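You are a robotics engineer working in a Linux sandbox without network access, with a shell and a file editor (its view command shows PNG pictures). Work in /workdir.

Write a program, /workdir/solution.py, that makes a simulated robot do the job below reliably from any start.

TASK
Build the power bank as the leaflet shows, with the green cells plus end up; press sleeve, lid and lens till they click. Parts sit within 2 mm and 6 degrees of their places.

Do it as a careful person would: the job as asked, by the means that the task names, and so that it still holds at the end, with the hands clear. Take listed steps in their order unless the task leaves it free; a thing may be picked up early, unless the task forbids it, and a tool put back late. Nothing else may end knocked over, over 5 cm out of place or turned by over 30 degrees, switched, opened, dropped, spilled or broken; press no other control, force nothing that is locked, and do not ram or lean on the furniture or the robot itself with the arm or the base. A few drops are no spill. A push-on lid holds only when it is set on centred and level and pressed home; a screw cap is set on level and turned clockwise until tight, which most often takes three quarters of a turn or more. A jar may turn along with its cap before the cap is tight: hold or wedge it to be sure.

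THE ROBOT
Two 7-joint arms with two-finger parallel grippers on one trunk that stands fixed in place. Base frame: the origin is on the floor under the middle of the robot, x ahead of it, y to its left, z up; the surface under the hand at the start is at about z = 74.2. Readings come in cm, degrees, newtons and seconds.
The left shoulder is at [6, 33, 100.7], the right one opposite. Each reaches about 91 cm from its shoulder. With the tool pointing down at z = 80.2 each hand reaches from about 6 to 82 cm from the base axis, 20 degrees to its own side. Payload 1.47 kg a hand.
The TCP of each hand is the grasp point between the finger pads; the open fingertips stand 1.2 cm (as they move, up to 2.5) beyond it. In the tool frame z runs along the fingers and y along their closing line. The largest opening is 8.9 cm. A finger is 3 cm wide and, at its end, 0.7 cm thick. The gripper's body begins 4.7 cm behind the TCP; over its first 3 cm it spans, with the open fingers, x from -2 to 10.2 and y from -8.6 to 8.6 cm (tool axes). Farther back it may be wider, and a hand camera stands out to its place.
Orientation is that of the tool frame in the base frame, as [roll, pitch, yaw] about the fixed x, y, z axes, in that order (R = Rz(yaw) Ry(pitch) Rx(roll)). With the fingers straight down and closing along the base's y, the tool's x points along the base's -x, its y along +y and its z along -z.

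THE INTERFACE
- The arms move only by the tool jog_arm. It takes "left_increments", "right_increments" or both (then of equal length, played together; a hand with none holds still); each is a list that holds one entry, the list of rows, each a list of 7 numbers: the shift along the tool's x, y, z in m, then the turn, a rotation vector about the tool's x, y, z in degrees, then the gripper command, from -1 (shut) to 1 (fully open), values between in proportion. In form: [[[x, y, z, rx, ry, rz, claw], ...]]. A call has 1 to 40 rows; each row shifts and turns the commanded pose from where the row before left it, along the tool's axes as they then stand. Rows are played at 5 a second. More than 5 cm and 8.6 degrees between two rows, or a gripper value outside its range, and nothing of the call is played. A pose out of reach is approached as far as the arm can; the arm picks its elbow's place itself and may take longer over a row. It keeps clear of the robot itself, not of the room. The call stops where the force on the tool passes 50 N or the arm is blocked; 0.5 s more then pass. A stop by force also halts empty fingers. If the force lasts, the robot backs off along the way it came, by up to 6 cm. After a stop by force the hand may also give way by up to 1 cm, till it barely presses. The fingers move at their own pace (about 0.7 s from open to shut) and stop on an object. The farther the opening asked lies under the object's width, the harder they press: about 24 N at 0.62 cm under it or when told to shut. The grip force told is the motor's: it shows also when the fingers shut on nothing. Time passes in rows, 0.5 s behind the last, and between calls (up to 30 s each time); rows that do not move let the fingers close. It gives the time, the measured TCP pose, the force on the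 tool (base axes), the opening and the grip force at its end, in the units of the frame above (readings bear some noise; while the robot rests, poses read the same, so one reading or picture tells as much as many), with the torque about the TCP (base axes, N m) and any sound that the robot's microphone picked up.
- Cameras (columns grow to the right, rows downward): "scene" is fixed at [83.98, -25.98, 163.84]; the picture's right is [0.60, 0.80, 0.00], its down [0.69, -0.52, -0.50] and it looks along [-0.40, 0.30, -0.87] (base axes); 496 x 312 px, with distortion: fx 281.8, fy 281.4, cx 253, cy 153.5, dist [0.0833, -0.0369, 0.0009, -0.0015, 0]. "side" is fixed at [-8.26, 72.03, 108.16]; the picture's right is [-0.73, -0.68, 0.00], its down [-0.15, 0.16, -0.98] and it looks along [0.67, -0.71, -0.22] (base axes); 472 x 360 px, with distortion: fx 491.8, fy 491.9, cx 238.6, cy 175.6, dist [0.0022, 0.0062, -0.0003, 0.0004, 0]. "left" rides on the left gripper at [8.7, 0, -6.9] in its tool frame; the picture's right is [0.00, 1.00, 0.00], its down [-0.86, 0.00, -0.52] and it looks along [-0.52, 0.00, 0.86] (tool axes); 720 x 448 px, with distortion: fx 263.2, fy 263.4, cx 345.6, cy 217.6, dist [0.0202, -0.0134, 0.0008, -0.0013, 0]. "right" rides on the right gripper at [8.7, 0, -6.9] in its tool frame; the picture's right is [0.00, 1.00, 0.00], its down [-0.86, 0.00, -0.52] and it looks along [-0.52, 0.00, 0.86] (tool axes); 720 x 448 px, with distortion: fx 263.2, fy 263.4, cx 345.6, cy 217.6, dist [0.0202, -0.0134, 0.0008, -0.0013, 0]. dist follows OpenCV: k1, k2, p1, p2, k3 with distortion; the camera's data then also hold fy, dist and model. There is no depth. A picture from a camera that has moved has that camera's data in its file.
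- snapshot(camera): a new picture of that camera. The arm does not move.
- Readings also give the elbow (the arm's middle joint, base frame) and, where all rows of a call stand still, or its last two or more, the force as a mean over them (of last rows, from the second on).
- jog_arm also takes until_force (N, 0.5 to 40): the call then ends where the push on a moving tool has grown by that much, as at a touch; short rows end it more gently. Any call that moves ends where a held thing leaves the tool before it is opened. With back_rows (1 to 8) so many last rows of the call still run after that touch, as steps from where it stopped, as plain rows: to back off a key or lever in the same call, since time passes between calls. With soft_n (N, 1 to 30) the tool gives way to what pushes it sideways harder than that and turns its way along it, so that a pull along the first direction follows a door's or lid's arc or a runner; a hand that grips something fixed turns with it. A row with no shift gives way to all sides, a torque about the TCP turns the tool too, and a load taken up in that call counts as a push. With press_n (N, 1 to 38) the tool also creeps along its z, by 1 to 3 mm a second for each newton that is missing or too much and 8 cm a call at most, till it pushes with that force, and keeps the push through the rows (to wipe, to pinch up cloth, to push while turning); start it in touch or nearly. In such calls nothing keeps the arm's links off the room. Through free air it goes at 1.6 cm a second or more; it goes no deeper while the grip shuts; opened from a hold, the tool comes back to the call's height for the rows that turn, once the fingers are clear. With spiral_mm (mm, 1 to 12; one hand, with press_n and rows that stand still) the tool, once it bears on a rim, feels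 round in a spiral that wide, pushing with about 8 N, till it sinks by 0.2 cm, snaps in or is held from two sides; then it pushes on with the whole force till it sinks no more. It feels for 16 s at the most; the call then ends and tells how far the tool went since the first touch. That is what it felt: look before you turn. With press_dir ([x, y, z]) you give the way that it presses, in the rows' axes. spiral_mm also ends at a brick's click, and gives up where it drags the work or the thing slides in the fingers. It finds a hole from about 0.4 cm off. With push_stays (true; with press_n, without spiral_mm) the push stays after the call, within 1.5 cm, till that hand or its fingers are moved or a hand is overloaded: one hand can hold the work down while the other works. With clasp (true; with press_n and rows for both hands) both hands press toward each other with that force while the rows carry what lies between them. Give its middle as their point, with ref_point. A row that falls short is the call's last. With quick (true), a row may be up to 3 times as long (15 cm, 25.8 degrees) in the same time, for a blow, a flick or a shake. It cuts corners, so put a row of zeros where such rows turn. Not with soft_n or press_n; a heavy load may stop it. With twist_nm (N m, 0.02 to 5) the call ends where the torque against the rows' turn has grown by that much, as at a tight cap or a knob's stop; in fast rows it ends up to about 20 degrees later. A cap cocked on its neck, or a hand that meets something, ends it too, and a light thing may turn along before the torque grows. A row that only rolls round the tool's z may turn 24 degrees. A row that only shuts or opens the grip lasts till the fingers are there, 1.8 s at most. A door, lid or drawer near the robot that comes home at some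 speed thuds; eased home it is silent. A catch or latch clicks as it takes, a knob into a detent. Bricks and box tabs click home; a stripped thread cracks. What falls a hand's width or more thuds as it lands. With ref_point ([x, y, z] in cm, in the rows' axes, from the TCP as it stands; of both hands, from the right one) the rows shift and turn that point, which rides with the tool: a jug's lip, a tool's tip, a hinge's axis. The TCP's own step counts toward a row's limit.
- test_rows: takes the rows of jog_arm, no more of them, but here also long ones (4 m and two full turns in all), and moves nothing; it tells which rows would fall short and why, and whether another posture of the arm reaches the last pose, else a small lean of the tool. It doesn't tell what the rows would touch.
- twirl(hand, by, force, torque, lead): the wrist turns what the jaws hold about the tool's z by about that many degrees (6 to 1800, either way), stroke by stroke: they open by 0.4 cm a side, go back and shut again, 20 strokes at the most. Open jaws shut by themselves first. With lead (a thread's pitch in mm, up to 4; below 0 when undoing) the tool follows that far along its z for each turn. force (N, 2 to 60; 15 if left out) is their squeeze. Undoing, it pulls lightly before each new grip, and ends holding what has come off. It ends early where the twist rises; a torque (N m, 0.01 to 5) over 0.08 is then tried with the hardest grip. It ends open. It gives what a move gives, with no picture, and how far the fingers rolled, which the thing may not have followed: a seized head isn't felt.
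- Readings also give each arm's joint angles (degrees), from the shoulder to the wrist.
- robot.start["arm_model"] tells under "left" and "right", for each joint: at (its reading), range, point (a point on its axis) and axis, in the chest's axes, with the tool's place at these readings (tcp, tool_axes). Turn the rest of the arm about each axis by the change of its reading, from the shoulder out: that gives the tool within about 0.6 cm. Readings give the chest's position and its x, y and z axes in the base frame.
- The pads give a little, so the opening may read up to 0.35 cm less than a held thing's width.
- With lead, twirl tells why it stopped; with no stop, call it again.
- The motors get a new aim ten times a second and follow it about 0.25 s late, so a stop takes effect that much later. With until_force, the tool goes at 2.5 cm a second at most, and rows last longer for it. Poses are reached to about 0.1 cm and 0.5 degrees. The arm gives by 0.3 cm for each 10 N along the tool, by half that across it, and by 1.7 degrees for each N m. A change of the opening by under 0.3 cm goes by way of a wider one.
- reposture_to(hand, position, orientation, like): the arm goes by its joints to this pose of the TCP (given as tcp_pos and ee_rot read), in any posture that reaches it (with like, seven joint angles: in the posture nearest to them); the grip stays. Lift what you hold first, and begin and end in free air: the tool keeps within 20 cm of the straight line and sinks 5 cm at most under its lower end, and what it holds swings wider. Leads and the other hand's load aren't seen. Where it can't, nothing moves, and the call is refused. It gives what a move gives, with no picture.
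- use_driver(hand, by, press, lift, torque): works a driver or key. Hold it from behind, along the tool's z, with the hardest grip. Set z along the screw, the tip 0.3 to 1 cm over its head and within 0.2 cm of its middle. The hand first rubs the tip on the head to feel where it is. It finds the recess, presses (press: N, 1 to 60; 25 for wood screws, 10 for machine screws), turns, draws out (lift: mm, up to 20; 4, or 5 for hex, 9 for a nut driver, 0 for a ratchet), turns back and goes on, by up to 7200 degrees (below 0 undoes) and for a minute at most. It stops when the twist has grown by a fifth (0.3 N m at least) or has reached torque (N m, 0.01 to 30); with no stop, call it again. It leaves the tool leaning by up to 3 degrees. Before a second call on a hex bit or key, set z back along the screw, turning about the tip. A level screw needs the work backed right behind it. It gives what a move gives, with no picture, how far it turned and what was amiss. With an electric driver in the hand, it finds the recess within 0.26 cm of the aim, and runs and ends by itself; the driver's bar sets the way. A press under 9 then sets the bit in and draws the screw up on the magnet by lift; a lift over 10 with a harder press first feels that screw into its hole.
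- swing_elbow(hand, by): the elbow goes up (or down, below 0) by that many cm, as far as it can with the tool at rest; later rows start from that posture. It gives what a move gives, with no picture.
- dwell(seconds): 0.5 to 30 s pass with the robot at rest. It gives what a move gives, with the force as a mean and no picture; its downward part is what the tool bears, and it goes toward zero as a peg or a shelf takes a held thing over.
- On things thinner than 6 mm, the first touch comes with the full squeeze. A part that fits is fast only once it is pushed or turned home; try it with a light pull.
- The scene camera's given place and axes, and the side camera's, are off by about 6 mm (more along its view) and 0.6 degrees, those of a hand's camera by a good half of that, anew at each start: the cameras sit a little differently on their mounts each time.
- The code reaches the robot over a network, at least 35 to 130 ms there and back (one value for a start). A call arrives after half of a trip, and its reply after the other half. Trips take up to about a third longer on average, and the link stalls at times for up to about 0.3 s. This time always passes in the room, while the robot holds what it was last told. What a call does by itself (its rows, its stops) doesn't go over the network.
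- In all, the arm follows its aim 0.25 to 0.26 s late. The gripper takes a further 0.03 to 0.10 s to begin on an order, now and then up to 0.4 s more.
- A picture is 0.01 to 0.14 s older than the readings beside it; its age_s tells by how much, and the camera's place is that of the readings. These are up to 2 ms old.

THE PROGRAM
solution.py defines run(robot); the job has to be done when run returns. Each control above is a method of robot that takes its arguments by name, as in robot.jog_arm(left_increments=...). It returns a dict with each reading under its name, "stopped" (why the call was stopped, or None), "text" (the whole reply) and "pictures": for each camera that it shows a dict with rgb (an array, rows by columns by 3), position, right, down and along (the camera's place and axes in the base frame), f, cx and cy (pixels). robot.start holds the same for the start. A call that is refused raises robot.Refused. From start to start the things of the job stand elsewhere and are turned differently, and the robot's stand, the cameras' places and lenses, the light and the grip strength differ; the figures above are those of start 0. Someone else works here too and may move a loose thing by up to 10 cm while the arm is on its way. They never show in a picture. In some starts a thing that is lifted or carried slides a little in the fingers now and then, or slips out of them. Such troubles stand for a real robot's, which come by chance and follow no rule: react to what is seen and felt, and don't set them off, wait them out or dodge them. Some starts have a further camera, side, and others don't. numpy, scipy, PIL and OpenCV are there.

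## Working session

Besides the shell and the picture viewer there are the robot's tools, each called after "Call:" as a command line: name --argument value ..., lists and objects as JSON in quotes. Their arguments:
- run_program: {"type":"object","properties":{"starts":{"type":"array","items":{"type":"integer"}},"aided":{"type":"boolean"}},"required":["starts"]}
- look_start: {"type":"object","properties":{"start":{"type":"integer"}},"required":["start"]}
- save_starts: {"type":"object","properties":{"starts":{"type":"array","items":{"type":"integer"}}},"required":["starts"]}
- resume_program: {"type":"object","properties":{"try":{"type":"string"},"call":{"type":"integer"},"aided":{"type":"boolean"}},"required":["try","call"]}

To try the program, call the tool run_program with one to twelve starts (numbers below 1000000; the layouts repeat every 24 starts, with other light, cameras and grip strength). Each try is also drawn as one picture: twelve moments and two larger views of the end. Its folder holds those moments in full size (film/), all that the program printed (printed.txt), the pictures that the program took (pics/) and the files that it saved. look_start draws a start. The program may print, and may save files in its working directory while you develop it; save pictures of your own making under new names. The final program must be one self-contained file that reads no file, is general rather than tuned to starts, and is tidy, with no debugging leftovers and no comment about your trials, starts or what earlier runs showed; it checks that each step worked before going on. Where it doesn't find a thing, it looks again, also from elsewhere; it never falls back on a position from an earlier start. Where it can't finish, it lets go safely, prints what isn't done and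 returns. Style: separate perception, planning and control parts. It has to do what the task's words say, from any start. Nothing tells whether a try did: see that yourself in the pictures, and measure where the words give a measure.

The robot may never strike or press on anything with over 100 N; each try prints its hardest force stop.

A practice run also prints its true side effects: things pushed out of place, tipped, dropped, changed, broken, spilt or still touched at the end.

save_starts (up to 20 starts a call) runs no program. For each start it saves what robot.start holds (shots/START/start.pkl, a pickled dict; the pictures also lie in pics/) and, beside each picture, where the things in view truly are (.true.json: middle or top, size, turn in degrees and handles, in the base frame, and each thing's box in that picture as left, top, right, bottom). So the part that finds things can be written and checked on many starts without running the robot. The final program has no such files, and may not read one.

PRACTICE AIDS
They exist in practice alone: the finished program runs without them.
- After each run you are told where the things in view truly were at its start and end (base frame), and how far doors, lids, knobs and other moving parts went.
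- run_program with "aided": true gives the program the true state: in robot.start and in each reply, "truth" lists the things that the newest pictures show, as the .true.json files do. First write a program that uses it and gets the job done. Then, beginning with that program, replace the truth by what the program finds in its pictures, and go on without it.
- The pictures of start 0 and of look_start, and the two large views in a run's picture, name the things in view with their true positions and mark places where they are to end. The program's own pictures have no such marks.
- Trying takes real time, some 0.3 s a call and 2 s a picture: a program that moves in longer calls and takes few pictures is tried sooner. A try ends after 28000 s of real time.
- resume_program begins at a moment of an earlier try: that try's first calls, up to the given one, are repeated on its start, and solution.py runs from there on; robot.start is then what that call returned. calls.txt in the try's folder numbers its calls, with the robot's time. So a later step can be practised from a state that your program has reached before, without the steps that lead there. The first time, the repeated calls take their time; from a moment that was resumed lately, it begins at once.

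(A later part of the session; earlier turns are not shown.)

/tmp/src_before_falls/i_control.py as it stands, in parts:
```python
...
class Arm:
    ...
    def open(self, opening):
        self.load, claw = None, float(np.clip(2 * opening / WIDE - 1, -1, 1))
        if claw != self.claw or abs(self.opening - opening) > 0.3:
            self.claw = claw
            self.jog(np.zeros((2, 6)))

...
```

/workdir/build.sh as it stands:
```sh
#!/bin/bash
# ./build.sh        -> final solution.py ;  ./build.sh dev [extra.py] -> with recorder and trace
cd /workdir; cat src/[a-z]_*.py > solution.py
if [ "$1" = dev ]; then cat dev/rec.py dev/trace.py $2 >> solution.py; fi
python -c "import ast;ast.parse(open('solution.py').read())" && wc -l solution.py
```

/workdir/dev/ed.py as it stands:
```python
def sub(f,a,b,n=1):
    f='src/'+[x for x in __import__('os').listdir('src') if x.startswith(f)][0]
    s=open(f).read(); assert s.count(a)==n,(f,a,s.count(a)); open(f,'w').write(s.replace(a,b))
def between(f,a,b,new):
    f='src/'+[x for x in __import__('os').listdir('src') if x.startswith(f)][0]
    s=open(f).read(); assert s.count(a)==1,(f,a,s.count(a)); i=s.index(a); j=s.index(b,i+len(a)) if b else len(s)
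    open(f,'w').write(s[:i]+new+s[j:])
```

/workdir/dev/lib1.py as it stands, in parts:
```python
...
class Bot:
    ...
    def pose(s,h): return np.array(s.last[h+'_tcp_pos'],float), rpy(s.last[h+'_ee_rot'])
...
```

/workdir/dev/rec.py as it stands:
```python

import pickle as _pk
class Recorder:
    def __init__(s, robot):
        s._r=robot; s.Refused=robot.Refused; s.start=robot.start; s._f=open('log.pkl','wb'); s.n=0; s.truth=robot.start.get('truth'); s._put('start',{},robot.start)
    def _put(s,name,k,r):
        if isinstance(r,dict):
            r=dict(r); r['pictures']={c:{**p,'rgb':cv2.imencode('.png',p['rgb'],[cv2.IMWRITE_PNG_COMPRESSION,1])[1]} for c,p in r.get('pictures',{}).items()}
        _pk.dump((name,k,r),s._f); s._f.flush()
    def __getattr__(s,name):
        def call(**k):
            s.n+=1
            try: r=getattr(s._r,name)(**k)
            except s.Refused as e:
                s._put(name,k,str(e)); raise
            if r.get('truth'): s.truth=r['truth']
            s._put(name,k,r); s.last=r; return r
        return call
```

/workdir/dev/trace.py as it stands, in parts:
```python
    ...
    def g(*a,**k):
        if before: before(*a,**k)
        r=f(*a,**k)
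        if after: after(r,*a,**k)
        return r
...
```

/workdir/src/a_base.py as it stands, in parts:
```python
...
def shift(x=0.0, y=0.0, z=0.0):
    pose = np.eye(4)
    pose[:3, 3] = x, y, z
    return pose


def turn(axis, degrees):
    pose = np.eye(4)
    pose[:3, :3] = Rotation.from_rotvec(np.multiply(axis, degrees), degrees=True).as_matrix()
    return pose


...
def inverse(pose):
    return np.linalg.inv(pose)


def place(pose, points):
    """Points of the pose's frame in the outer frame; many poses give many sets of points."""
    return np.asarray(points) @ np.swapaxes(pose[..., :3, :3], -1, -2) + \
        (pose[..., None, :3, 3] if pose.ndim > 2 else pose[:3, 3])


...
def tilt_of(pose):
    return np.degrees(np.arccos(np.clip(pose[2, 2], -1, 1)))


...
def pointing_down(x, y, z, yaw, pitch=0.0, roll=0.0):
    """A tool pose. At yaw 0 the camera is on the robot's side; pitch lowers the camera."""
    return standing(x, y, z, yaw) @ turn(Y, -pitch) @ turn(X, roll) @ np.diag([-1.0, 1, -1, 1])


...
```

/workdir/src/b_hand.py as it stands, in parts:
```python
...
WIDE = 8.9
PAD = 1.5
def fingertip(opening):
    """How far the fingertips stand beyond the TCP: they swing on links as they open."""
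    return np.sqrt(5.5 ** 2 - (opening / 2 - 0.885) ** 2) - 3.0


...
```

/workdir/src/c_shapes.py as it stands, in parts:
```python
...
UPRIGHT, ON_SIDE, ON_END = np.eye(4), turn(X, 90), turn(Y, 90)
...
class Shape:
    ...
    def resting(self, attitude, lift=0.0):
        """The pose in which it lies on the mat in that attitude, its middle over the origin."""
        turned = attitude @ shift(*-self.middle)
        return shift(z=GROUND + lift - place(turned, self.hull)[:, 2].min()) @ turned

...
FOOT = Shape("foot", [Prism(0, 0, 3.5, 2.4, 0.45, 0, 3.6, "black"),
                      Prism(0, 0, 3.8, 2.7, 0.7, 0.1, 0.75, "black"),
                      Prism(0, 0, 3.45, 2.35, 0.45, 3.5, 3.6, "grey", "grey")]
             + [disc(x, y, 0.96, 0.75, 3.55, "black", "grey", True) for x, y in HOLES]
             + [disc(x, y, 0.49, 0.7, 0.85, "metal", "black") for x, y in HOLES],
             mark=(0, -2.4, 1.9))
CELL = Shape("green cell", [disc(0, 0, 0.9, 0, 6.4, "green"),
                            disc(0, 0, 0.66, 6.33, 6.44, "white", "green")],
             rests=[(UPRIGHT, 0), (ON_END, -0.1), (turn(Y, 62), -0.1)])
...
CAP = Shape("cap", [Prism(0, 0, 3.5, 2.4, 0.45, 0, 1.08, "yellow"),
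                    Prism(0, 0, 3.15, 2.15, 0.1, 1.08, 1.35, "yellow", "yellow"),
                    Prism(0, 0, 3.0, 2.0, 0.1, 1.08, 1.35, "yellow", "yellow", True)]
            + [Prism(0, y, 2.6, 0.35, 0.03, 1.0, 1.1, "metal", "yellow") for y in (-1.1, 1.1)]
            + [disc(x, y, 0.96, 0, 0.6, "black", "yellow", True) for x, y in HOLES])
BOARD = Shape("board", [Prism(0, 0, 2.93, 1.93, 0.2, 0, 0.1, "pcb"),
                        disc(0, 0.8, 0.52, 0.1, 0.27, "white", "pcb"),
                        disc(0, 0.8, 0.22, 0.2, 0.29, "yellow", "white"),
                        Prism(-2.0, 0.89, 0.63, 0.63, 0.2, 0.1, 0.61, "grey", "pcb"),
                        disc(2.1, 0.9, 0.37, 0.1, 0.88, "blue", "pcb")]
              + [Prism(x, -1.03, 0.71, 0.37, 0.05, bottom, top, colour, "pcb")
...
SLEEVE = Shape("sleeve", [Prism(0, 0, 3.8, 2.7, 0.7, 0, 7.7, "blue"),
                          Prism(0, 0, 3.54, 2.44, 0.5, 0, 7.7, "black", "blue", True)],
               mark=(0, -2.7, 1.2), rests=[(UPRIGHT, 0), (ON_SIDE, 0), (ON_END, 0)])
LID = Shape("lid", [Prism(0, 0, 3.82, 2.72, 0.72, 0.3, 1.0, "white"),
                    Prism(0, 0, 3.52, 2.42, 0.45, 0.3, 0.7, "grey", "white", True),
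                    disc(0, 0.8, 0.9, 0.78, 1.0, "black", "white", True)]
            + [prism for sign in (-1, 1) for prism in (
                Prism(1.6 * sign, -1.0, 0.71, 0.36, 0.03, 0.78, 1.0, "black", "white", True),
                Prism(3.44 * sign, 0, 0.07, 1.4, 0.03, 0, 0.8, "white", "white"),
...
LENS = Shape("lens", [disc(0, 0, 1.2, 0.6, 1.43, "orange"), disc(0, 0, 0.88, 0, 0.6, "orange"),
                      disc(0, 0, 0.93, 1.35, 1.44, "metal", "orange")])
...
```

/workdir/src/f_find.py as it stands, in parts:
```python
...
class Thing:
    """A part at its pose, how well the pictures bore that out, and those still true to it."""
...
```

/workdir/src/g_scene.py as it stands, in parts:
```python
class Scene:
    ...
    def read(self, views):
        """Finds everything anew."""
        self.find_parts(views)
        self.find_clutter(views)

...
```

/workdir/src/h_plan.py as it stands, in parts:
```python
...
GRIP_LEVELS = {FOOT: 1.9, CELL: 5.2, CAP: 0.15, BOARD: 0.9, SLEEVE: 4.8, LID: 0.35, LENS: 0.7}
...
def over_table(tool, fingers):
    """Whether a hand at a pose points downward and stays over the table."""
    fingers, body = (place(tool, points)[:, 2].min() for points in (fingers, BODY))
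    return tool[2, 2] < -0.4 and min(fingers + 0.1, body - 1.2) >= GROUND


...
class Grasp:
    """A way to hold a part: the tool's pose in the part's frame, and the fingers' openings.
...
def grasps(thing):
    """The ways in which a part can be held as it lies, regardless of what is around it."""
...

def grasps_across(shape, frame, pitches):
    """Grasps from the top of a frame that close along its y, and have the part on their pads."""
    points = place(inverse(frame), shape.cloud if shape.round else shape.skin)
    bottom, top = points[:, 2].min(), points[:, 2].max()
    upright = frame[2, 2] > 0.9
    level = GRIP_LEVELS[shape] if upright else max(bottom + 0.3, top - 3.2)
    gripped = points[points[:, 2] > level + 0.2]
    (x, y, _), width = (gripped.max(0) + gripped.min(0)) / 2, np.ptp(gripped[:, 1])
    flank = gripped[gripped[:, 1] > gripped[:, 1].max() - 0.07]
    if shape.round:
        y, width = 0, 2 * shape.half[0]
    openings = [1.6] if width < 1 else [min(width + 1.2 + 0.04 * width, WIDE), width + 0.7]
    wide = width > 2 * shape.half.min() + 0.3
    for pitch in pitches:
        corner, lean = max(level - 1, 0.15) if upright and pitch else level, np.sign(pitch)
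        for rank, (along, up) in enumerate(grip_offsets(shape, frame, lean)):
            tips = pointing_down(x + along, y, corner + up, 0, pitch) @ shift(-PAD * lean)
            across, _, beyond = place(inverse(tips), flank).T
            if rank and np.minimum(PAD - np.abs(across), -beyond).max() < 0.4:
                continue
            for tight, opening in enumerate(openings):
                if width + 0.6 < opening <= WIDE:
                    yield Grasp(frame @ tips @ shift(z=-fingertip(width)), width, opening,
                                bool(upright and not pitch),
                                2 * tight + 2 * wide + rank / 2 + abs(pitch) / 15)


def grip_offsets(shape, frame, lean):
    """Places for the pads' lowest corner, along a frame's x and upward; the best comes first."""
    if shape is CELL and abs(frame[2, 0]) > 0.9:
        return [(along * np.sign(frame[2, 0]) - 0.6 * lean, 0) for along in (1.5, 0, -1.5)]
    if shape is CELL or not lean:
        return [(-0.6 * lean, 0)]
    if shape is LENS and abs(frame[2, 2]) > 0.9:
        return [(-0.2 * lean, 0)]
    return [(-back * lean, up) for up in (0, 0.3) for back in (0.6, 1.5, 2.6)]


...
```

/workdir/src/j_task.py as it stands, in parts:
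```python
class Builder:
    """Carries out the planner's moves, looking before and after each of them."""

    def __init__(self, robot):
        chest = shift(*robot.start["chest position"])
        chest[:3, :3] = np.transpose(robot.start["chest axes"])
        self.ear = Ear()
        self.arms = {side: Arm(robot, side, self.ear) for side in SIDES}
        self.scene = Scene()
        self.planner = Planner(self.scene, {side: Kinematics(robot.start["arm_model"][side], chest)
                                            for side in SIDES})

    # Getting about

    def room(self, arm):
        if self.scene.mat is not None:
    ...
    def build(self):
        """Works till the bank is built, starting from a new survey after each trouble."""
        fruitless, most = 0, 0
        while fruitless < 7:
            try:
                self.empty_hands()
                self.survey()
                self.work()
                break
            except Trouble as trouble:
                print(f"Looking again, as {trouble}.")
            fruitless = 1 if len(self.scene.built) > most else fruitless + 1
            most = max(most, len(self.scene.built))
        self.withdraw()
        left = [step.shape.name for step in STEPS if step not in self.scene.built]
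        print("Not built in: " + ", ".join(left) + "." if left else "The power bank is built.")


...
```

View /workdir/dev/m.png

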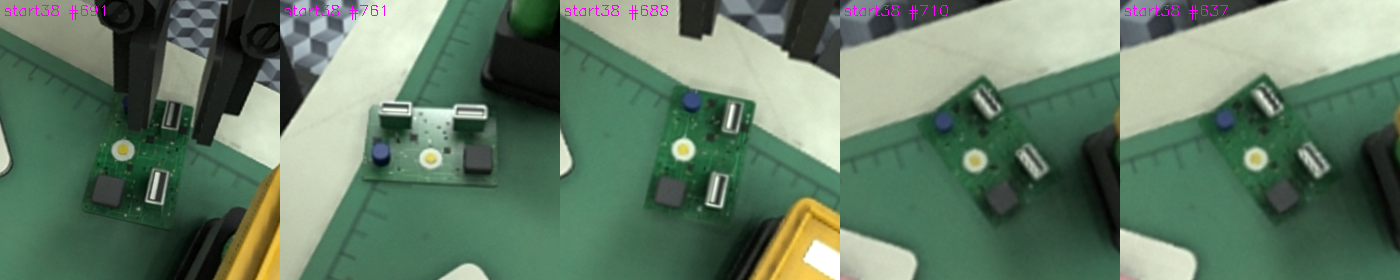

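```bash
cd /workdir && cat > dev/t_gr.py <<'E'
from env import *
for s in (FOOT,CAP,BOARD,SLEEVE,LID,LENS,CELL):
    out=[]
    for att in (UPRIGHT,ON_SIDE,ON_SIDE@turn(Z,180),ON_END,turn(X,180)):
        t=Thing(s,s.resting(att)); t0=time.time(); G=list(grasps(t)); out.append('%d/%d'%(sum(over_table(t.pose@g.tool,g.fingers) for g in G),len(G)))
    print(s.name,out,'%.2fs'%(time.time()-t0))
E
python dev/t_gr.py; python - <<'E'
import sys; sys.path.insert(0,'dev')
from ed import *
between('h','def grasps_across(','def grip_offsets(','''def grasps_across(shape, frame, pitches):
    """Grasps from the top of a frame that close along its y, and have the part on their pads."""
    points = place(inverse(frame), shape.cloud if shape.round else shape.skin)
    bottom, top = points[:, 2].min(), points[:, 2].max()
    upright = frame[2, 2] > 0.9
    level = GRIP_LEVELS[shape] if upright else max(bottom + 0.3, top - 3.2)
    gripped = points[points[:, 2] > level + 0.2]
    (x, y, _), width = (gripped.max(0) + gripped.min(0)) / 2, np.ptp(gripped[:, 1])
    flank = gripped[gripped[:, 1] > gripped[:, 1].max() - 0.07]
    if shape.round:
        y, width = 0, 2 * shape.half[0]
    jutting = points[np.abs(points[:, 1] - y) > width / 2 + 0.1]
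    openings = [1.6] if width < 1 else [min(width + 1.2 + 0.04 * width, WIDE), width + 0.7]
    wide = width > 2 * shape.half.min() + 0.3
    for pitch in pitches:
        corner, lean = max(level - 1, 0.15) if upright and pitch else level, np.sign(pitch)
        for rank, (along, up) in enumerate(grip_offsets(shape, frame, lean)):
            tips = pointing_down(x + along, y, corner + up, 0, pitch) @ shift(-PAD * lean)
            if rank and depth_on_pads(tips, flank) < 0.4 or depth_on_pads(tips, jutting) > 0:
                continue
            for tight, opening in enumerate(openings):
                if width + 0.6 < opening <= WIDE:
                    yield Grasp(frame @ tips @ shift(z=-fingertip(width)), width, opening,
                                bool(upright and not pitch),
                                2 * tight + 2 * wide + rank / 2 + abs(pitch) / 15)


def depth_on_pads(tips, points):
    """How far any of some points lies within the outline of pads that end at a pose."""
    across, _, beyond = place(inverse(tips), points).T
    return np.minimum(PAD - np.abs(across), -beyond).max(initial=-np.inf)


''')
sub('j','''        fruitless, most = 0, 0
        while fruitless < 7:''','''        fruitless, most = 0, 0
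        while fruitless < self.PATIENCE:''')
sub('j','''    """Carries out the planner's moves, looking before and after each of them."""
''','''    """Carries out the planner's moves, looking before and after each of them.

    It gives up after `PATIENCE` troubles in a row with no further part built in.
    """

    PATIENCE = 10
''')
E
echo; python dev/t_gr.py; cat dev/t_right.py | head -30
```

```text
foot ['392/488', '344/404', '344/404', '388/404', '380/496'] 0.05s
cap ['348/440', '352/440', '352/440', '392/440', '356/456'] 0.05s
board ['174/198', '268/326', '326/402', '328/358', '352/438'] 0.04s
sleeve ['440/488', '392/496', '392/496', '452/496', '476/496'] 0.06s
lid ['228/280', '262/310', '262/310', '296/310', '68/96'] 0.02s
lens ['432/528', '104/164', '104/164', '104/164', '432/576'] 0.04s
green cell ['480/528', '76/140', '108/180', '108/180', '480/576'] 0.04s

foot ['392/488', '344/404', '344/404', '388/404', '380/496'] 0.06s
cap ['348/440', '352/440', '352/440', '392/440', '356/456'] 0.05s
board ['90/104', '268/326', '326/402', '328/358', '352/438'] 0.04s
sleeve ['440/488', '392/496', '392/496', '452/496', '476/496'] 0.06s
lid ['228/280', '262/310', '262/310', '296/310', '68/96'] 0.02s
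lens ['432/528', '104/164', '104/164', '104/164', '432/576'] 0.05s
green cell ['480/528', '76/140', '108/180', '108/180', '480/576'] 0.04s
"""python dev/t_right.py layout...  : plans the righting of parts that lie at random"""
exec(open('dev/env.py').read())
R={**pickle.load(open('dev/scenea.pkl','rb')),**pickle.load(open('dev/sceneb.pkl','rb'))}
BY={s.name:s for s in SH.values()}
def desc(T): return '(%.0f,%.0f y%.0f t%.0f)'%(T[0,3],T[1,3],wrap(yaw_of(T)+180),180-tilt_of(T))
CASES=[(CAP,180,0),(CAP,90,0),(CAP,90,90),(BOARD,168,0),(BOARD,-168,0),(LID,180,0),(LID,90,0),(LENS,180,0),(LENS,112,0),(LENS,90,0),(SLEEVE,90,0),(SLEEVE,90,90),(SLEEVE,180,0),(FOOT,180,0),(FOOT,90,0),(FOOT,90,90)]
for s in map(int,sys.argv[1:]):
    rng=np.random.default_rng(s)
    with open(rundir(s)+'/log.pkl','rb') as f: st=pickle.load(f)[2]
    chest=shift(*st['chest position']); chest[:3,:3]=np.transpose(st['chest axes'])
    S=Scene(); S.mat,S.clutter,th,S.leaflet=R[s]; th=[Thing(BY[n],p,q) for n,p,q in th]; S.racks,S.loose=th[:1],[t for t in th[1:] if t.shape is not CELL]
    P=Planner(S,{h:Kinematics(st['arm_model'][h],chest) for h in SIDES})
    for shape,lean,spin in CASES:
        t=[t for t in S.loose if t.shape is shape][0]; keep=t.pose; room=P.room(t)
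        while True:
            t.pose=standing(rng.uniform(38,70),rng.uniform(-28,28),0,rng.uniform(0,360))@shape.resting(turn(X,lean)@turn(Z,spin))
            if room.clearance(t.cloud)>=.25: break
        o=[]; t0=time.time(); free=room.space[room.index(t.middle)]
        for n in range(4):
            m=P.recovery(t)
            if not m: o.append('NONE'); break
            if m.thing is not t: o.append('other'); break
            o.append('%s%s~%s L%.0f z%.1f c%.1f w%.1f'%(m.side[0],desc(t.pose@m.grasp.tool),desc(m.goal@m.grasp.tool),tilt_of(m.goal),place(m.goal,shape.hull)[:,2].min()-GROUND,m.cost,m.grasp.width))
            t.pose=m.goal
            if tilt_of(m.goal)<80: break
        print(s,shape.name,lean,'f%.0f %.0fs'%(free,time.time()-t0),'; '.join(o),flush=True); t.pose=keep
```

```bash
cd /workdir && python - <<'E'
exec(open('dev/env.py').read())
t=Thing(BOARD,BOARD.resting(UPRIGHT))
G=list(grasps(t)); print([(round(g.width,2),round(g.opening,1)) for g in G if g.square])
print(sorted({(round(g.width,1),round(180-tilt_of(g.tool))) for g in G}))
E
awk 'length>100{print FILENAME": "FNR}' src/*.py; ./build.sh dev
```

```text
[(np.float64(0.65), 1.6), (np.float64(4.6), np.float64(6.0)), (np.float64(4.6), np.float64(5.3)), (np.float64(0.65), 1.6), (np.float64(4.6), np.float64(6.0)), (np.float64(4.6), np.float64(5.3))]
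[(np.float64(0.7), 0), (np.float64(0.7), 12), (np.float64(0.7), 25), (np.float64(0.7), 45), (np.float64(0.7), 55), (np.float64(4.6), 0), (np.float64(4.6), 12), (np.float64(4.6), 25), (np.float64(4.6), 35), (np.float64(4.6), 45), (np.float64(4.6), 55)]
2500 solution.py
```

Call:
run_program --starts '[40,41,42,43,44,45,46,47]'

```text
start 40: the program ran to its end; ended at 1306 s after 790 calls; force stops 0; side effects: none; picture: runs/035_start40/film.png
truly, at the start (base frame, cm): power bank foot middle [46.8, 5.5, 76.0], turned -11.0 degrees; green cell middle [46.8, 35.4, 77.4], turned 116.0 degrees; green cell middle [41.8, 31.1, 77.4], turned -21.0 degrees; green cell middle [40.2, 23.6, 77.4], turned 70.0 degrees; green cell middle [62.5, 32.2, 77.4], turned 145.0 degrees; green cell middle [58.3, 13.6, 77.4], turned 163.0 degrees; green cell middle [70.6, -0.9, 77.4], turned -14.0 degrees; yellow contact cap middle [61.8, -28.2, 74.8], turned 36.0 degrees; green charger board middle [48.0, -26.5, 75.4], turned 27.0 degrees; blue sleeve middle [68.0, 10.3, 78.0], turned -158.0 degrees; white top lid middle [57.7, -11.2, 74.7], turned 63.0 degrees; orange torch lens middle [52.8, -2.8, 74.9], turned -156.0 degrees; rusty cell middle [52.6, 26.8, 77.9], turned -95.0 degrees; rusty cell middle [47.5, 22.4, 77.9], turned -95.0 degrees; cell rack middle [50.0, 24.6, 75.3], turned -95.0 degrees; parts stand middle [45.8, -23.1, 74.8], turned -73.0 degrees
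truly, at the end (base frame, cm): power bank foot middle [45.6, 4.8, 76.0], turned -81.0 degrees; green cell middle [44.2, 6.8, 78.2], turned -79.0 degrees; green cell middle [47.1, 2.8, 78.2], turned 143.0 degrees; green cell middle [46.7, 5.0, 78.2], turned -122.0 degrees; green cell middle [44.5, 4.7, 78.2], turned -71.0 degrees; green cell middle [46.4, 7.2, 78.2], turned -36.0 degrees; green cell middle [44.9, 2.5, 78.2], turned -8.0 degrees; yellow contact cap middle [45.6, 4.9, 81.4], turned -81.0 degrees; green charger board middle [45.7, 4.8, 82.4], turned -81.0 degrees; blue sleeve middle [45.6, 4.8, 78.9], turned -81.0 degrees; white top lid middle [45.6, 4.8, 82.9], turned -81.0 degrees; orange torch lens middle [46.4, 5.0, 83.6], turned 58.0 degrees; cross screwdriver middle [49.5, 45.0, 75.5], turned 0.0 degrees; rusty cell middle [52.6, 26.8, 77.9], turned -95.0 degrees; rusty cell middle [47.5, 22.4, 77.9], turned -95.0 degrees; parts stand middle [45.8, -23.1, 74.8], turned -73.0 degrees
Looking again, as the green cell has left the fingers.
Looking again, as the board does not sit in its place.
Looking again, as the lid does not click home.
The power bank is built.

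start 41: the program ran to its end; ended at 949 s after 587 calls; force stops 0; side effects: none; picture: runs/035_start41/film.png
truly, at the start (base frame, cm): power bank foot middle [56.9, -3.4, 76.0], turned -85.0 degrees; green cell middle [45.2, 28.2, 77.4], turned 129.0 degrees; green cell middle [41.2, 16.1, 75.1], turned -96.0 degrees; green cell middle [64.2, -11.3, 77.4], turned 67.0 degrees; green cell middle [58.1, 27.7, 77.4], turned -102.0 degrees; green cell middle [70.4, 14.6, 77.4], turned 41.0 degrees; green cell middle [60.5, 5.2, 77.4], turned 147.0 degrees; yellow contact cap middle [69.5, 1.2, 74.9], turned -13.0 degrees; green charger board middle [44.6, -2.6, 74.8], turned -160.0 degrees; blue sleeve middle [59.8, -24.3, 78.0], turned -92.0 degrees; white top lid middle [74.0, -8.6, 74.7], turned 81.0 degrees; orange torch lens middle [47.5, -9.7, 74.9], turned -10.0 degrees; rusty cell middle [47.9, 11.8, 77.9], turned -88.0 degrees; rusty cell middle [52.5, 16.8, 77.9], turned -88.0 degrees; cell rack middle [50.2, 14.3, 75.3], turned -88.0 degrees; parts stand middle [48.5, -30.0, 74.8], turned -90.0 degrees
truly, at the end (base frame, cm): power bank foot middle [56.9, -3.4, 76.0], turned -84.0 degrees; green cell middle [55.9, -3.6, 78.2], turned -104.0 degrees; green cell middle [56.0, -5.7, 78.2], turned -146.0 degrees; green cell middle [58.0, -3.3, 78.2], turned -126.0 degrees; green cell middle [55.6, -1.4, 78.2], turned 26.0 degrees; green cell middle [58.3, -5.5, 78.2], turned -152.0 degrees; green cell middle [57.8, -1.1, 78.2], turned -105.0 degrees; yellow contact cap middle [56.9, -3.4, 81.4], turned 96.0 degrees; green charger board middle [56.9, -3.4, 82.4], turned -84.0 degrees; blue sleeve middle [56.9, -3.4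, 78.9], turned -84.0 degrees; white top lid middle [56.9, -3.4, 82.9], turned -84.0 degrees; orange torch lens middle [57.7, -3.3, 83.6], turned 10.0 degrees; parts stand middle [48.5, -30.0, 74.8], turned -90.0 degrees; cross screwdriver middle [54.5, 35.0, 75.5], turned 0.0 degrees; blue face plate middle [54.5, 47.0, 74.6], turned 0.0 degrees; rusty cell middle [52.5, 16.8, 77.9], turned -88.0 degrees
The power bank is built.

start 42: the program ran to its end; ended at 3464 s after 1865 calls; force stops 0; side effects: pb cell on the floor; picture: runs/035_start42/film.png
truly, at the start (base frame, cm): power bank foot middle [52.1, 2.9, 76.0], turned 24.0 degrees; green cell middle [58.6, 20.0, 77.4], turned 116.0 degrees; green cell middle [58.2, 12.3, 77.4], turned 63.0 degrees; green cell middle [67.2, -5.0, 77.4], turned -85.0 degrees; green cell middle [75.6, 16.4, 77.4], turned 44.0 degrees; green cell middle [78.7, -0.2, 77.4], turned -130.0 degrees; green cell middle [73.4, -20.1, 77.4], turned 62.0 degrees; yellow contact cap middle [63.1, -18.0, 74.9], turned -10.0 degrees; green charger board middle [64.7, -19.0, 76.2], turned 115.0 degrees; blue sleeve middle [80.5, -27.5, 78.0], turned -77.0 degrees; white top lid middle [70.2, -36.6, 74.7], turned -98.0 degrees; orange torch lens middle [72.1, -14.8, 74.9], turned -128.0 degrees; rusty cell middle [64.1, 8.1, 77.9], turned -90.0 degrees; rusty cell middle [68.9, 12.9, 77.9], turned -90.0 degrees; cell rack middle [66.5, 10.5, 75.3], turned -90.0 degrees; cross screwdriver middle [64.5, 30.0, 75.5], turned 0.0 degrees
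truly, at the end (base frame, cm): power bank foot middle [53.9, -5.3, 76.0], turned -91.0 degrees; green cell middle [48.0, 3.1, 0.9], turned 39.0 degrees; green cell middle [55.0, -5.3, 78.2], turned 165.0 degrees; green cell middle [55.0, -3.0, 78.2], turned 55.0 degrees; green cell middle [52.9, -3.0, 78.2], turned -154.0 degrees; green cell middle [52.8, -5.2, 78.2], turned -164.0 degrees; green cell middle [55.0, -7.5, 78.2], turned -54.0 degrees; yellow contact cap middle [63.1, -18.0, 74.9], turned -10.0 degrees; green charger board middle [64.7, -19.0, 76.2], turned 115.0 degrees; blue sleeve middle [80.5, -27.5, 78.0], turned -77.0 degrees; white top lid middle [70.2, -36.6, 74.7], turned -98.0 degrees; orange torch lens middle [72.1, -14.8, 74.9], turned -128.0 degrees; parts stand middle [58.5, -35.0, 74.8], turned -90.0 degrees; cross screwdriver middle [64.5, 30.0, 75.5], turned 0.0 degrees; blue face plate middle [64.5, 42.0, 74.6], turned 0.0 degrees; plate screw middle [53.0, 65.0, 75.6], turned -90.0 degrees
Looking again, as the green cell has left the fingers.
Looking again, as the green cell has left the fingers.
Looking again, as the green cell has left the fingers.
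Looking again, as the green cell is not to be found.
Looking again, as the green cell is not to be found.
Looking again, as the green cell is not to be found.
Looking again, as the green cell is not to be found.
Looking again, as the green cell is not to be found.
Looking again, as the green cell is not to be found.
Looking again, as the green cell is not to be found.
Looking again, as the green cell is not to be found.
Looking again, as the green cell is not to be found.
Looking again, as the green cell is not to be found.
Not built in: green cell, cap, board, sleeve, lid, lens.

start 43: the program ran to its end; ended at 750 s after 521 calls; force stops 0; side effects: none; picture: runs/035_start43/film.png
truly, at the start (base frame, cm): power bank foot middle [59.2, 1.5, 76.0], turned -90.0 degrees; green cell middle [46.6, 27.6, 77.4], turned -149.0 degrees; green cell middle [38.7, 10.9, 77.4], turned 154.0 degrees; green cell middle [45.7, -2.2, 77.4], turned 170.0 degrees; green cell middle [65.8, 22.4, 77.4], turned 4.0 degrees; green cell middle [59.4, 15.6, 77.9], turned -90.0 degrees; green cell middle [71.4, -15.1, 77.4], turned -88.0 degrees; yellow contact cap middle [59.0, -24.2, 74.9], turned 27.0 degrees; green charger board middle [70.2, 2.8, 74.8], turned -74.0 degrees; blue sleeve middle [58.4, -12.0, 78.0], turned -144.0 degrees; white top lid middle [66.7, -35.2, 74.7], turned -82.0 degrees; orange torch lens middle [72.9, 15.7, 74.9], turned 177.0 degrees; rusty cell middle [54.6, 15.6, 77.9], turned -90.0 degrees; rusty cell middle [59.4, 20.4, 77.9], turned -90.0 degrees; cell rack middle [57.0, 18.0, 75.3], turned -90.0 degrees; parts stand middle [48.5, -30.0, 74.8], turned -90.0 degrees
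truly, at the end (base frame, cm): power bank foot middle [59.3, 1.6, 76.0], turned -91.0 degrees; green cell middle [58.2, -0.6, 78.2], turned -19.0 degrees; green cell middle [58.2, 1.6, 78.2], turned 133.0 degrees; green cell middle [60.5, 3.7, 78.2], turned -57.0 degrees; green cell middle [58.3, 3.8, 78.2], turned 165.0 degrees; green cell middle [60.5, 1.5, 78.2], turned 130.0 degrees; green cell middle [60.4, -0.7, 78.2], turned 146.0 degrees; yellow contact cap middle [59.3, 1.6, 81.4], turned -91.0 degrees; green charger board middle [59.4, 1.6, 82.4], turned -91.0 degrees; blue sleeve middle [59.3, 1.6, 78.9], turned -91.0 degrees; white top lid middle [59.3, 1.6, 82.9], turned -91.0 degrees; orange torch lens middle [60.1, 1.6, 83.6], turned 158.0 degrees; parts stand middle [48.5, -30.0, 74.8], turned -90.0 degrees; cross screwdriver middle [54.5, 35.0, 75.5], turned 0.0 degrees; blue face plate middle [54.5, 47.0, 74.6], turned 0.0 degrees; rusty cell middle [59.4, 20.4, 77.9], turned -90.0 degrees
Looking again, as the green cell has left the fingers.
The power bank is built.

start 44: the program ran to its end; ended at 1232 s after 782 calls; force stops 0; side effects: none; picture: runs/035_start44/film.png
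truly, at the start (base frame, cm): power bank foot middle [48.9, -13.6, 76.0], turned 107.0 degrees; green cell middle [44.5, 32.2, 77.4], turned -55.0 degrees; green cell middle [48.1, 20.5, 77.4], turned -3.0 degrees; green cell middle [53.6, -5.6, 77.4], turned 87.0 degrees; green cell middle [70.4, 21.7, 77.4], turned 57.0 degrees; green cell middle [59.9, 1.4, 77.4], turned -44.0 degrees; green cell middle [64.3, 1.5, 77.4], turned -62.0 degrees; yellow contact cap middle [39.5, -20.2, 74.9], turned -55.0 degrees; green charger board middle [61.3, -17.6, 74.8], turned -117.0 degrees; blue sleeve middle [41.7, 6.5, 78.0], turned 148.0 degrees; white top lid middle [72.6, -23.4, 74.7], turned -89.0 degrees; orange torch lens middle [51.0, 4.0, 74.9], turned -162.0 degrees; rusty cell middle [54.1, 18.1, 77.9], turned -90.0 degrees; parts stand middle [48.5, -25.0, 74.8], turned -90.0 degrees; rusty cell middle [58.9, 22.9, 77.9], turned -90.0 degrees; cell rack middle [56.5, 20.5, 75.3], turned -90.0 degrees
truly, at the end (base frame, cm): power bank foot middle [43.4, -7.3, 76.0], turned -83.0 degrees; green cell middle [42.3, -7.4, 78.2], turned -146.0 degrees; green cell middle [42.0, -5.2, 78.2], turned 142.0 degrees; green cell middle [44.3, -4.9, 78.2], turned -68.0 degrees; green cell middle [42.5, -9.5, 78.2], turned 174.0 degrees; green cell middle [44.5, -7.1, 78.2], turned 78.0 degrees; green cell middle [44.7, -9.3, 78.2], turned 104.0 degrees; yellow contact cap middle [43.4, -7.3, 81.4], turned 96.0 degrees; green charger board middle [43.4, -7.3, 82.4], turned -84.0 degrees; blue sleeve middle [43.4, -7.3, 78.9], turned -84.0 degrees; white top lid middle [43.4, -7.3, 82.9], turned -84.0 degrees; orange torch lens middle [44.2, -7.2, 83.6], turned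 27.0 degrees; cross screwdriver middle [54.5, 40.0, 75.5], turned 0.0 degrees; parts stand middle [48.5, -25.0, 74.8], turned -90.0 degrees; blue face plate middle [54.5, 52.0, 74.6], turned 0.0 degrees; rusty cell middle [58.9, 22.9, 77.9], turned -90.0 degrees
Looking again, as the green cell has left the fingers.
Looking again, as the green cell has left the fingers.
Looking again, as the green cell has left the fingers.
The power bank is built.

start 45: the program ran to its end; ended at 721 s after 502 calls; force stops 0; side effects: none; picture: runs/035_start45/film.png
truly, at the start (base frame, cm): power bank foot middle [55.9, -6.1, 76.0], turned -45.0 degrees; green cell middle [53.0, 29.8, 77.4], turned -176.0 degrees; green cell middle [59.7, 20.0, 77.9], turned -98.0 degrees; green cell middle [55.7, -16.0, 77.4], turned -115.0 degrees; green cell middle [68.7, 35.2, 77.2], turned -38.0 degrees; green cell middle [81.1, 9.1, 77.4], turned -103.0 degrees; green cell middle [61.5, 3.7, 77.4], turned 17.0 degrees; yellow contact cap middle [66.5, -11.3, 74.9], turned -138.0 degrees; green charger board middle [46.3, -19.6, 75.1], turned -57.0 degrees; blue sleeve middle [48.6, 6.7, 78.0], turned 135.0 degrees; white top lid middle [66.8, -28.7, 74.7], turned 65.0 degrees; orange torch lens middle [69.0, 1.1, 74.9], turned -81.0 degrees; rusty cell middle [59.0, 15.3, 77.9], turned -98.0 degrees; rusty cell middle [64.4, 19.3, 77.9], turned -98.0 degrees; cell rack middle [61.7, 17.3, 75.3], turned -98.0 degrees; parts stand middle [49.8, -23.9, 74.8], turned -125.0 degrees
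truly, at the end (base frame, cm): power bank foot middle [49.8, -7.2, 76.0], turned -89.0 degrees; green cell middle [48.7, -5.0, 78.2], turned -19.0 degrees; green cell middle [50.9, -9.3, 78.2], turned 136.0 degrees; green cell middle [50.9, -5.0, 78.2], turned 20.0 degrees; green cell middle [48.7, -7.2, 78.2], turned 122.0 degrees; green cell middle [48.8, -9.4, 78.2], turned 47.0 degrees; green cell middle [50.9, -7.2, 78.2], turned 166.0 degrees; yellow contact cap middle [49.8, -7.2, 81.4], turned 91.0 degrees; green charger board middle [49.8, -7.1, 82.4], turned -89.0 degrees; blue sleeve middle [49.8, -7.2, 78.9], turned -89.0 degrees; white top lid middle [49.8, -7.2, 82.9], turned -89.0 degrees; orange torch lens middle [50.6, -7.1, 83.6], turned 77.0 degrees; parts stand middle [49.8, -23.9, 74.8], turned -125.0 degrees; cross screwdriver middle [59.5, 40.0, 75.5], turned 0.0 degrees; blue face plate middle [59.5, 52.0, 74.6], turned 0.0 degrees; rusty cell middle [59.0, 15.3, 77.9], turned -98.0 degrees
The power bank is built.

start 46: the program ran to its end; ended at 1175 s after 767 calls; force stops 0; side effects: none; picture: runs/035_start46/film.png
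truly, at the start (base frame, cm): power bank foot middle [68.8, -2.8, 76.0], turned 114.0 degrees; green cell middle [52.4, 31.9, 76.2], turned -113.0 degrees; green cell middle [47.9, 22.2, 77.4], turned 147.0 degrees; green cell middle [46.1, -21.0, 77.4], turned -156.0 degrees; green cell middle [70.0, 33.2, 74.9], turned 8.0 degrees; green cell middle [64.8, 10.1, 77.4], turned -24.0 degrees; green cell middle [61.7, 2.2, 77.4], turned 168.0 degrees; yellow contact cap middle [40.9, 11.0, 74.9], turned 141.0 degrees; green charger board middle [67.1, -38.2, 74.8], turned 66.0 degrees; blue sleeve middle [54.0, -4.3, 78.0], turned -74.0 degrees; white top lid middle [55.2, -17.5, 74.7], turned 34.0 degrees; orange torch lens middle [45.5, -15.1, 74.9], turned -10.0 degrees; rusty cell middle [54.1, 13.1, 77.9], turned -90.0 degrees; rusty cell middle [58.9, 17.9, 77.9], turned -90.0 degrees; cell rack middle [56.5, 15.5, 75.3], turned -90.0 degrees; cross screwdriver middle [54.5, 35.0, 75.5], turned 0.0 degrees
truly, at the end (base frame, cm): power bank foot middle [41.9, -6.4, 76.0], turned -94.0 degrees; green cell middle [40.6, -8.5, 78.2], turned 41.0 degrees; green cell middle [41.0, -4.1, 78.2], turned -100.0 degrees; green cell middle [43.1, -4.3, 78.2], turned 12.0 degrees; green cell middle [40.8, -6.3, 78.2], turned 41.0 degrees; green cell middle [42.9, -8.7, 78.2], turned -48.0 degrees; green cell middle [43.1, -6.4, 78.2], turned -19.0 degrees; yellow contact cap middle [41.9, -6.4, 81.4], turned -94.0 degrees; green charger board middle [41.9, -6.4, 82.4], turned -94.0 degrees; blue sleeve middle [41.9, -6.4, 78.9], turned -94.0 degrees; white top lid middle [41.9, -6.4, 82.9], turned -94.0 degrees; orange torch lens middle [42.7, -6.4, 83.6], turned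 -96.0 degrees; parts stand middle [48.5, -30.0, 74.8], turned -90.0 degrees; cross screwdriver middle [54.5, 35.0, 75.5], turned 0.0 degrees; blue face plate middle [54.5, 47.0, 74.6], turned 0.0 degrees; rusty cell middle [58.9, 17.9, 77.9], turned -90.0 degrees
Looking again, as the green cell has left the fingers.
Looking again, as the sleeve has left the fingers.
The power bank is built.

start 47: the program ran to its end; ended at 864 s after 576 calls; force stops 0; side effects: none; picture: runs/035_start47/film.png
truly, at the start (base frame, cm): power bank foot middle [60.5, 10.2, 76.0], turned -173.0 degrees; green cell middle [71.7, 41.8, 74.9], turned 176.0 degrees; green cell middle [48.5, 26.6, 77.4], turned -91.0 degrees; green cell middle [48.4, -2.6, 77.4], turned -69.0 degrees; green cell middle [72.8, 33.4, 77.4], turned -171.0 degrees; green cell middle [81.0, 13.1, 77.4], turned 89.0 degrees; green cell middle [70.7, 25.0, 77.4], turned 78.0 degrees; yellow contact cap middle [48.1, 4.4, 74.9], turned 4.0 degrees; green charger board middle [57.3, -5.2, 74.8], turned 103.0 degrees; blue sleeve middle [74.0, 9.4, 78.0], turned 173.0 degrees; white top lid middle [69.9, -21.5, 74.7], turned -39.0 degrees; orange torch lens middle [67.7, -11.3, 74.9], turned -5.0 degrees; parts stand middle [53.5, -20.0, 74.8], turned -90.0 degrees; rusty cell middle [59.1, 23.1, 77.9], turned -90.0 degrees; rusty cell middle [63.9, 27.9, 77.9], turned -90.0 degrees; cell rack middle [61.5, 25.5, 75.3], turned -90.0 degrees
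truly, at the end (base frame, cm): power bank foot middle [61.1, 6.7, 76.0], turned -92.0 degrees; green cell middle [59.9, 4.6, 78.2], turned -55.0 degrees; green cell middle [62.1, 4.5, 78.2], turned 78.0 degrees; green cell middle [62.2, 8.8, 78.2], turned 72.0 degrees; green cell middle [60.1, 9.0, 78.2], turned -6.0 degrees; green cell middle [60.0, 6.7, 78.2], turned -101.0 degrees; green cell middle [62.1, 6.6, 78.2], turned -104.0 degrees; yellow contact cap middle [61.1, 6.7, 81.4], turned -92.0 degrees; green charger board middle [61.1, 6.7, 82.4], turned -92.0 degrees; blue sleeve middle [61.1, 6.7, 78.9], turned -92.0 degrees; white top lid middle [61.1, 6.7, 82.9], turned -93.0 degrees; orange torch lens middle [61.9, 6.7, 83.6], turned 162.0 degrees; cross screwdriver middle [59.5, 45.0, 75.5], turned 0.0 degrees; rusty cell middle [59.1, 23.1, 77.9], turned -90.0 degrees; parts stand middle [53.5, -20.0, 74.8], turned -90.0 degrees; rusty cell middle [63.9, 27.9, 77.9], turned -90.0 degrees
The power bank is built.
```

```bash
cd /workdir; grep -E "MOVE|TROUBLE|HEARD|READ" runs/035_start42/trace.txt | sed -E 's/ cpu.*//; s/\] [a-z]+0\..*/]/' | cut -c1-130 | head -32; echo; grep -nE "TROUBLE" runs/035_start40/trace.txt
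```

```text
#62 READ 20 missing [] built 0 doubt ['sleeve']
#72 READ 23 missing [] built 0 doubt []
#72 MOVE foot left (52.1,2.9,78.4 y24 t0) ~ (54.0,-5.0,78.4 y-90 t0) c0.8 o6.1
#95 MOVE green cell right (67.2,-5.0,81.9 y-144 t0) > (55.1,-2.7,84.2 y-0 t0) c0.0 o3.1
#130 MOVE green cell left (58.2,12.3,81.9 y-147 t0) > (55.1,-4.9,84.2 y-0 t0) c0.7 o3.1
#143 TROUBLE the green cell has left the fingers
#207 READ 20 missing [] built 2 doubt []
#207 MOVE green cell left (58.6,12.0,81.9 y-69 t0) > (55.1,-4.9,84.2 y-0 t0) c0.7 o3.1
#220 TROUBLE the green cell has left the fingers
#284 READ 20 missing [] built 2 doubt []
#284 MOVE green cell left (58.4,12.0,81.9 y-68 t0) > (55.1,-4.9,84.2 y25 t0) c1.0 o3.1
#315 MOVE green cell right (73.5,-20.1,81.9 y119 t0) > (55.0,-7.2,84.2 y-0 t0) c0.0 o3.1
#348 MOVE green cell left (58.6,20.0,81.9 y-138 t0) > (52.9,-3.0,84.2 y23 t0) c0.7 o3.1
#364 TROUBLE the green cell has left the fingers
#365   HEARD thud
#428 READ 20 missing ['green cell'] built 4 doubt []
#505 READ 45 missing ['green cell'] built 4 doubt []
#505 MOVE green cell left (75.8,16.1,81.2 y-62 t12) ~ (53.9,12.3,81.1 y105 t12) c0.8 o3.1
#527 MOVE green cell left (54.0,12.0,81.9 y30 t0) > (52.9,-3.0,84.3 y24 t0) c0.8 o3.1
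#561 MOVE green cell right (78.4,-0.3,81.3 y-144 t25) ~ (54.1,-15.3,81.3 y-75 t25) c1.9 o3.1
#583 MOVE green cell right (54.0,-15.0,81.9 y105 t0) > (52.8,-5.2,84.3 y-1 t0) c-0.0 o3.1
#613 TROUBLE the green cell is not to be found
#674 READ 20 missing ['green cell'] built 6 doubt []
#751 READ 45 missing ['green cell'] built 6 doubt []
#751 TROUBLE the green cell is not to be found
#813 READ 20 missing ['green cell'] built 6 doubt []
#890 READ 45 missing ['green cell'] built 6 doubt []
#890 TROUBLE the green cell is not to be found
#952 READ 20 missing ['green cell'] built 6 doubt []
#1029 READ 45 missing ['green cell'] built 6 doubt []
#1029 TROUBLE the green cell is not to be found
#1091 READ 20 missing ['green cell'] built 6 doubt []

127:#306 TROUBLE the green cell has left the fingers
182:#485 TROUBLE the board does not sit in its place
240:#655 TROUBLE the lid does not click home
```

```bash
cd /workdir && awk '/MOVE board/{p=1} p' runs/035_start40/trace.txt | grep -vE "align|remeasure" | sed -E 's/ cpu.*//' | cut -c1-140 | head -90
```

```text
#452 MOVE board right (48.7,-28.1,77.5 y118 t19) > (43.6,5.4,85.0 y8 t0) c7.1 o6.0
#457   sink 7.93 went 7.93 lat [-0.02 -0.02] F [0.2 0.3 0.3]  
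#460   sink 2.46 went 2.44 lat [-0.09 -0.04] F [-0.4  0.3 -1. ]  
#461   shut 4.59
#463   inhand0 q0.79 d [-0.07 -0.   -0.  ] [-0.03 -0.23  0.02] 
#467   inhand q0.77 d [0.   0.07 0.09] [-0.06 -0.13 -0.  ] 
#467   follow cap q0.99 d [0.01 0.03 0.  ] 0.1 
#471   inhand q0.78 d [-0.    0.03 -0.  ] [-0.05 -0.14  0.03] 
#471   follow cap q0.95 d [-0. -0.  0.] 0.0 
#473   sink 0.53 went 0.36 lat [-0.09  0.09] F [ 0.  -1.2 -0.3]  
#477   sink 1.11 went 0.62 lat [ 0.01 -0.11] F [-0.7 -0.3  0.6] STOP 
#477   ENTER True h 0.09
#485   NOTSITS board q0.77 [ 0.01 -0.05  0.14] 
#485 TROUBLE the board does not sit in its place
#546 READ 20 missing [] built 8 doubt ['board'] eeve0.94 lid0.93 lens0.87 oard0.86
#558 READ 24 missing [] built 8 doubt [] eeve0.94 lid0.93 lens0.86 oard0.85
#558 MOVE sleeve left (68.0,10.3,81.2 y22 t0) > (44.6,5.5,82.0 y98 t0) c0.0 o6.8
#563   sink 3.27 went 3.33 lat [ 0.02 -0.01] F [0.  0.2 0.2]  
#569   sink 3.82 went 3.85 lat [-0.1   0.05] F [ 0.2  0.4 -0.2]  
#570   shut 5.42
#572   inhand0 q0.97 d [-0.02  0.   -0.01] [-0.03 -0.08  0.04] 
#576   inhand q0.88 d [0.02 0.   0.02] [0.01 0.18 0.03] 
#576   follow cap q1.01 d [ 0.02 -0.04 -0.  ] -0.1 
#580   inhand q0.94 d [0.02 0.01 0.67] [ 0.03  0.22 -0.09] 
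#580   follow cap q0.99 d [-0.    0.01  0.  ] -0.0 
#581   sink 0.83 went 0.80 lat [ 0.01 -0.02] F [ 0.6 -0.1 -0.1]  
#582   sink 7.73 went 4.70 lat [0.02 0.06] F [-0.1 -0.4  0.8] STOP 
#583   HEARD snap
#583   FEEL went [ 0.07 -0.01 -2.66] F [-0.7 -0.4  0.6] n1 ['stopped in row 3 (left hand): it sank and bears again, or is held from two side
#583   ENTER True h -0.03
#591   SITS sleeve q0.91 [0.01 0.12 0.  ] 
#591 MOVE lid right (57.7,-11.2,76.7 y63 t0) > (44.7,5.5,85.0 y-83 t0) c0.8 o6.8
#597   sink 9.96 went 10.10 lat [0.07 0.06] F [-0.3 -0.7  0.5]  n1
#600   sink 1.50 went 1.48 lat [-0.09 -0.1 ] F [ 0.5  0.3 -0.2]  n1
#601   shut 5.43
#603   inhand0 q0.86 d [-0.03  0.05  0.  ] [0.01 0.09 0.12] 
#607   inhand q0.89 d [ 0.03 -0.01  0.11] [-0.02 -0.56 -0.02] 
#607   follow sleeve q0.98 d [-0.03  0.08  0.  ] -0.1 
#611   inhand q0.93 d [ 0.02  0.01 -0.04] [ 0.02 -0.15  0.03] 
#611   follow sleeve q0.92 d [ 0. -0. -0.] -0.0 
#612   sink 0.66 went 0.71 lat [0.07 0.15] F [ 0.6  0.5 -0.8]  n1
#616   sink 1.20 went 0.67 lat [0.01 0.09] F [-1.  -0.8  0.1] STOP n1
#618   inhand q0.95 d [ 0.01 -0.02 -0.03] [0.03 0.19 0.07] 
#619   sink 1.08 went 0.05 lat [0.16 0.19] F [-5.6 -5.9 18.8]  n1
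#620   FEEL went [ 0.27 -0.31 -0.19] F [-3.7 -0.2  6.4] n1 []
#621   sink 0.84 went 0.03 lat [0.08 0.09] F [-6.7 -5.1 20.1]  n1
#622   FEEL went [ 0.01  0.04 -0.02] F [-0.3 -1.8  8.3] n1 []
#623   sink 0.79 went 0.02 lat [0.12 0.15] F [-5.1 -6.3 22.9]  n1
#623   ENTER True h -0.13
#626 PRESS lid
#631   follow lid q1.00 d [0.67 0.17 0.  ] 1.8 
#633   sink 2.38 went 2.44 lat [0.   0.02] F [ 0.6  0.6 -0.3]  n1
#636   sink 1.20 went 0.62 lat [-0.08  0.02] F [ 0.1 -0.3  0.8] STOP n1
#637   pressed [ 0.1  1.1 25.3] [45.53  5.65 85.6 ]
#641   sink 2.24 went 2.28 lat [0.06 0.17] F [ 0.4  0.2 -0.3]  n1
#643   sink 1.20 went 0.58 lat [ 0.05 -0.15] F [-0.4 -0.5  0.9] STOP n1
#644   pressed [-1.5 -2.1 29. ] [45.47  5.5  85.58]
#648   sink 2.28 went 2.34 lat [-0.1   0.09] F [ 1.1  0.2 -0.1]  n1
#652   sink 1.20 went 0.58 lat [-0.05  0.03] F [ 0.1 -0.5  0.6] STOP n1
#653   pressed [-2.  -2.4 34.1] [45.42  5.64 85.57]
#655 TROUBLE the lid does not click home
#719 READ 20 missing [] built 10 doubt [] lens0.86 lid0.96
#719 MOVE lid left (45.4,5.7,84.9 y-82 t0) > (45.7,5.1,84.9 y-81 t0) c6.7 o6.8
#724   sink 1.67 went 1.55 lat [0.03 0.07] F [-0.7  0.5 -0.5]  n1
#730   sink 1.68 went 1.68 lat [ 0.   -0.03] F [ 0.6 -0.3  0. ]  n1
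#731   shut 5.41
#733   inhand0 q0.93 d [-0.04  0.03  0.01] [ 0.06 -0.08 -0.05] 
#737   inhand q0.86 d [-0.01 -0.   -0.01] [ 0.03 -0.17 -0.04] 
#737   follow sleeve q0.86 d [-0.08 -0.17  0.  ] 0.1 
#741   inhand q0.94 d [-0.01  0.02 -0.  ] [ 0.04  0.04 -0.04] 
#741   follow sleeve q0.90 d [-0.01 -0.    0.  ] 0.2 
#742   sink 0.72 went 0.80 lat [ 0.12 -0.03] F [-0.4  0.2 -1.3]  n1
#744   sink 1.26 went 0.69 lat [ 0.04 -0.04] F [-1.   1.5  0.2] STOP n1
#746   inhand q0.93 d [-0.01  0.01 -0.  ] [ 0.05 -0.12 -0.05] 
#747   HEARD snap
#747   sink 1.07 went 0.14 lat [ 0.07 -0.07] F [-5.6  5.  17.6]  n2
#747   ENTER True h 0.03
#756   SITS lid q0.99 [0.11 0.07 0.01] 
#756 MOVE lens left (52.7,-2.8,77.4 y154 t0) > (46.5,4.9,86.0 y9 t0) c0.4 o3.7
#761   sink 9.81 went 9.93 lat [0.01 0.07] F [ 0.4 -0.3  0.4]  n2
#766   sink 1.64 went 1.54 lat [-0.1   0.02] F [ 0.3 -0.5 -0.5]  n2
#767   shut 2.35
#769   inhand0 q0.82 d [-0.07  0.01 -0.  ] [0.   0.04 0.  ] 
#773   inhand q0.90 d [ 0.   -0.01 -0.09] [-0.   -0.02  0.  ] 
#773   follow lid q0.96 d [ 0.04  0.04 -0.  ] -0.1 
#777   inhand q0.92 d [0.   0.03 0.02] [-0.    0.01 -0.  ] 
#777   follow lid q0.96 d [0.   0.01 0.  ] -0.0 
#778   sink 0.60 went 0.57 lat [ 0.08 -0.03] F [ 0.4  0.8 -0.4]  n2
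#780   HEARD snap
#780   sink 1.29 went 0.82 lat [-0.02  0.03] F [-0.3  0.3 -0.4] STOP n3
```

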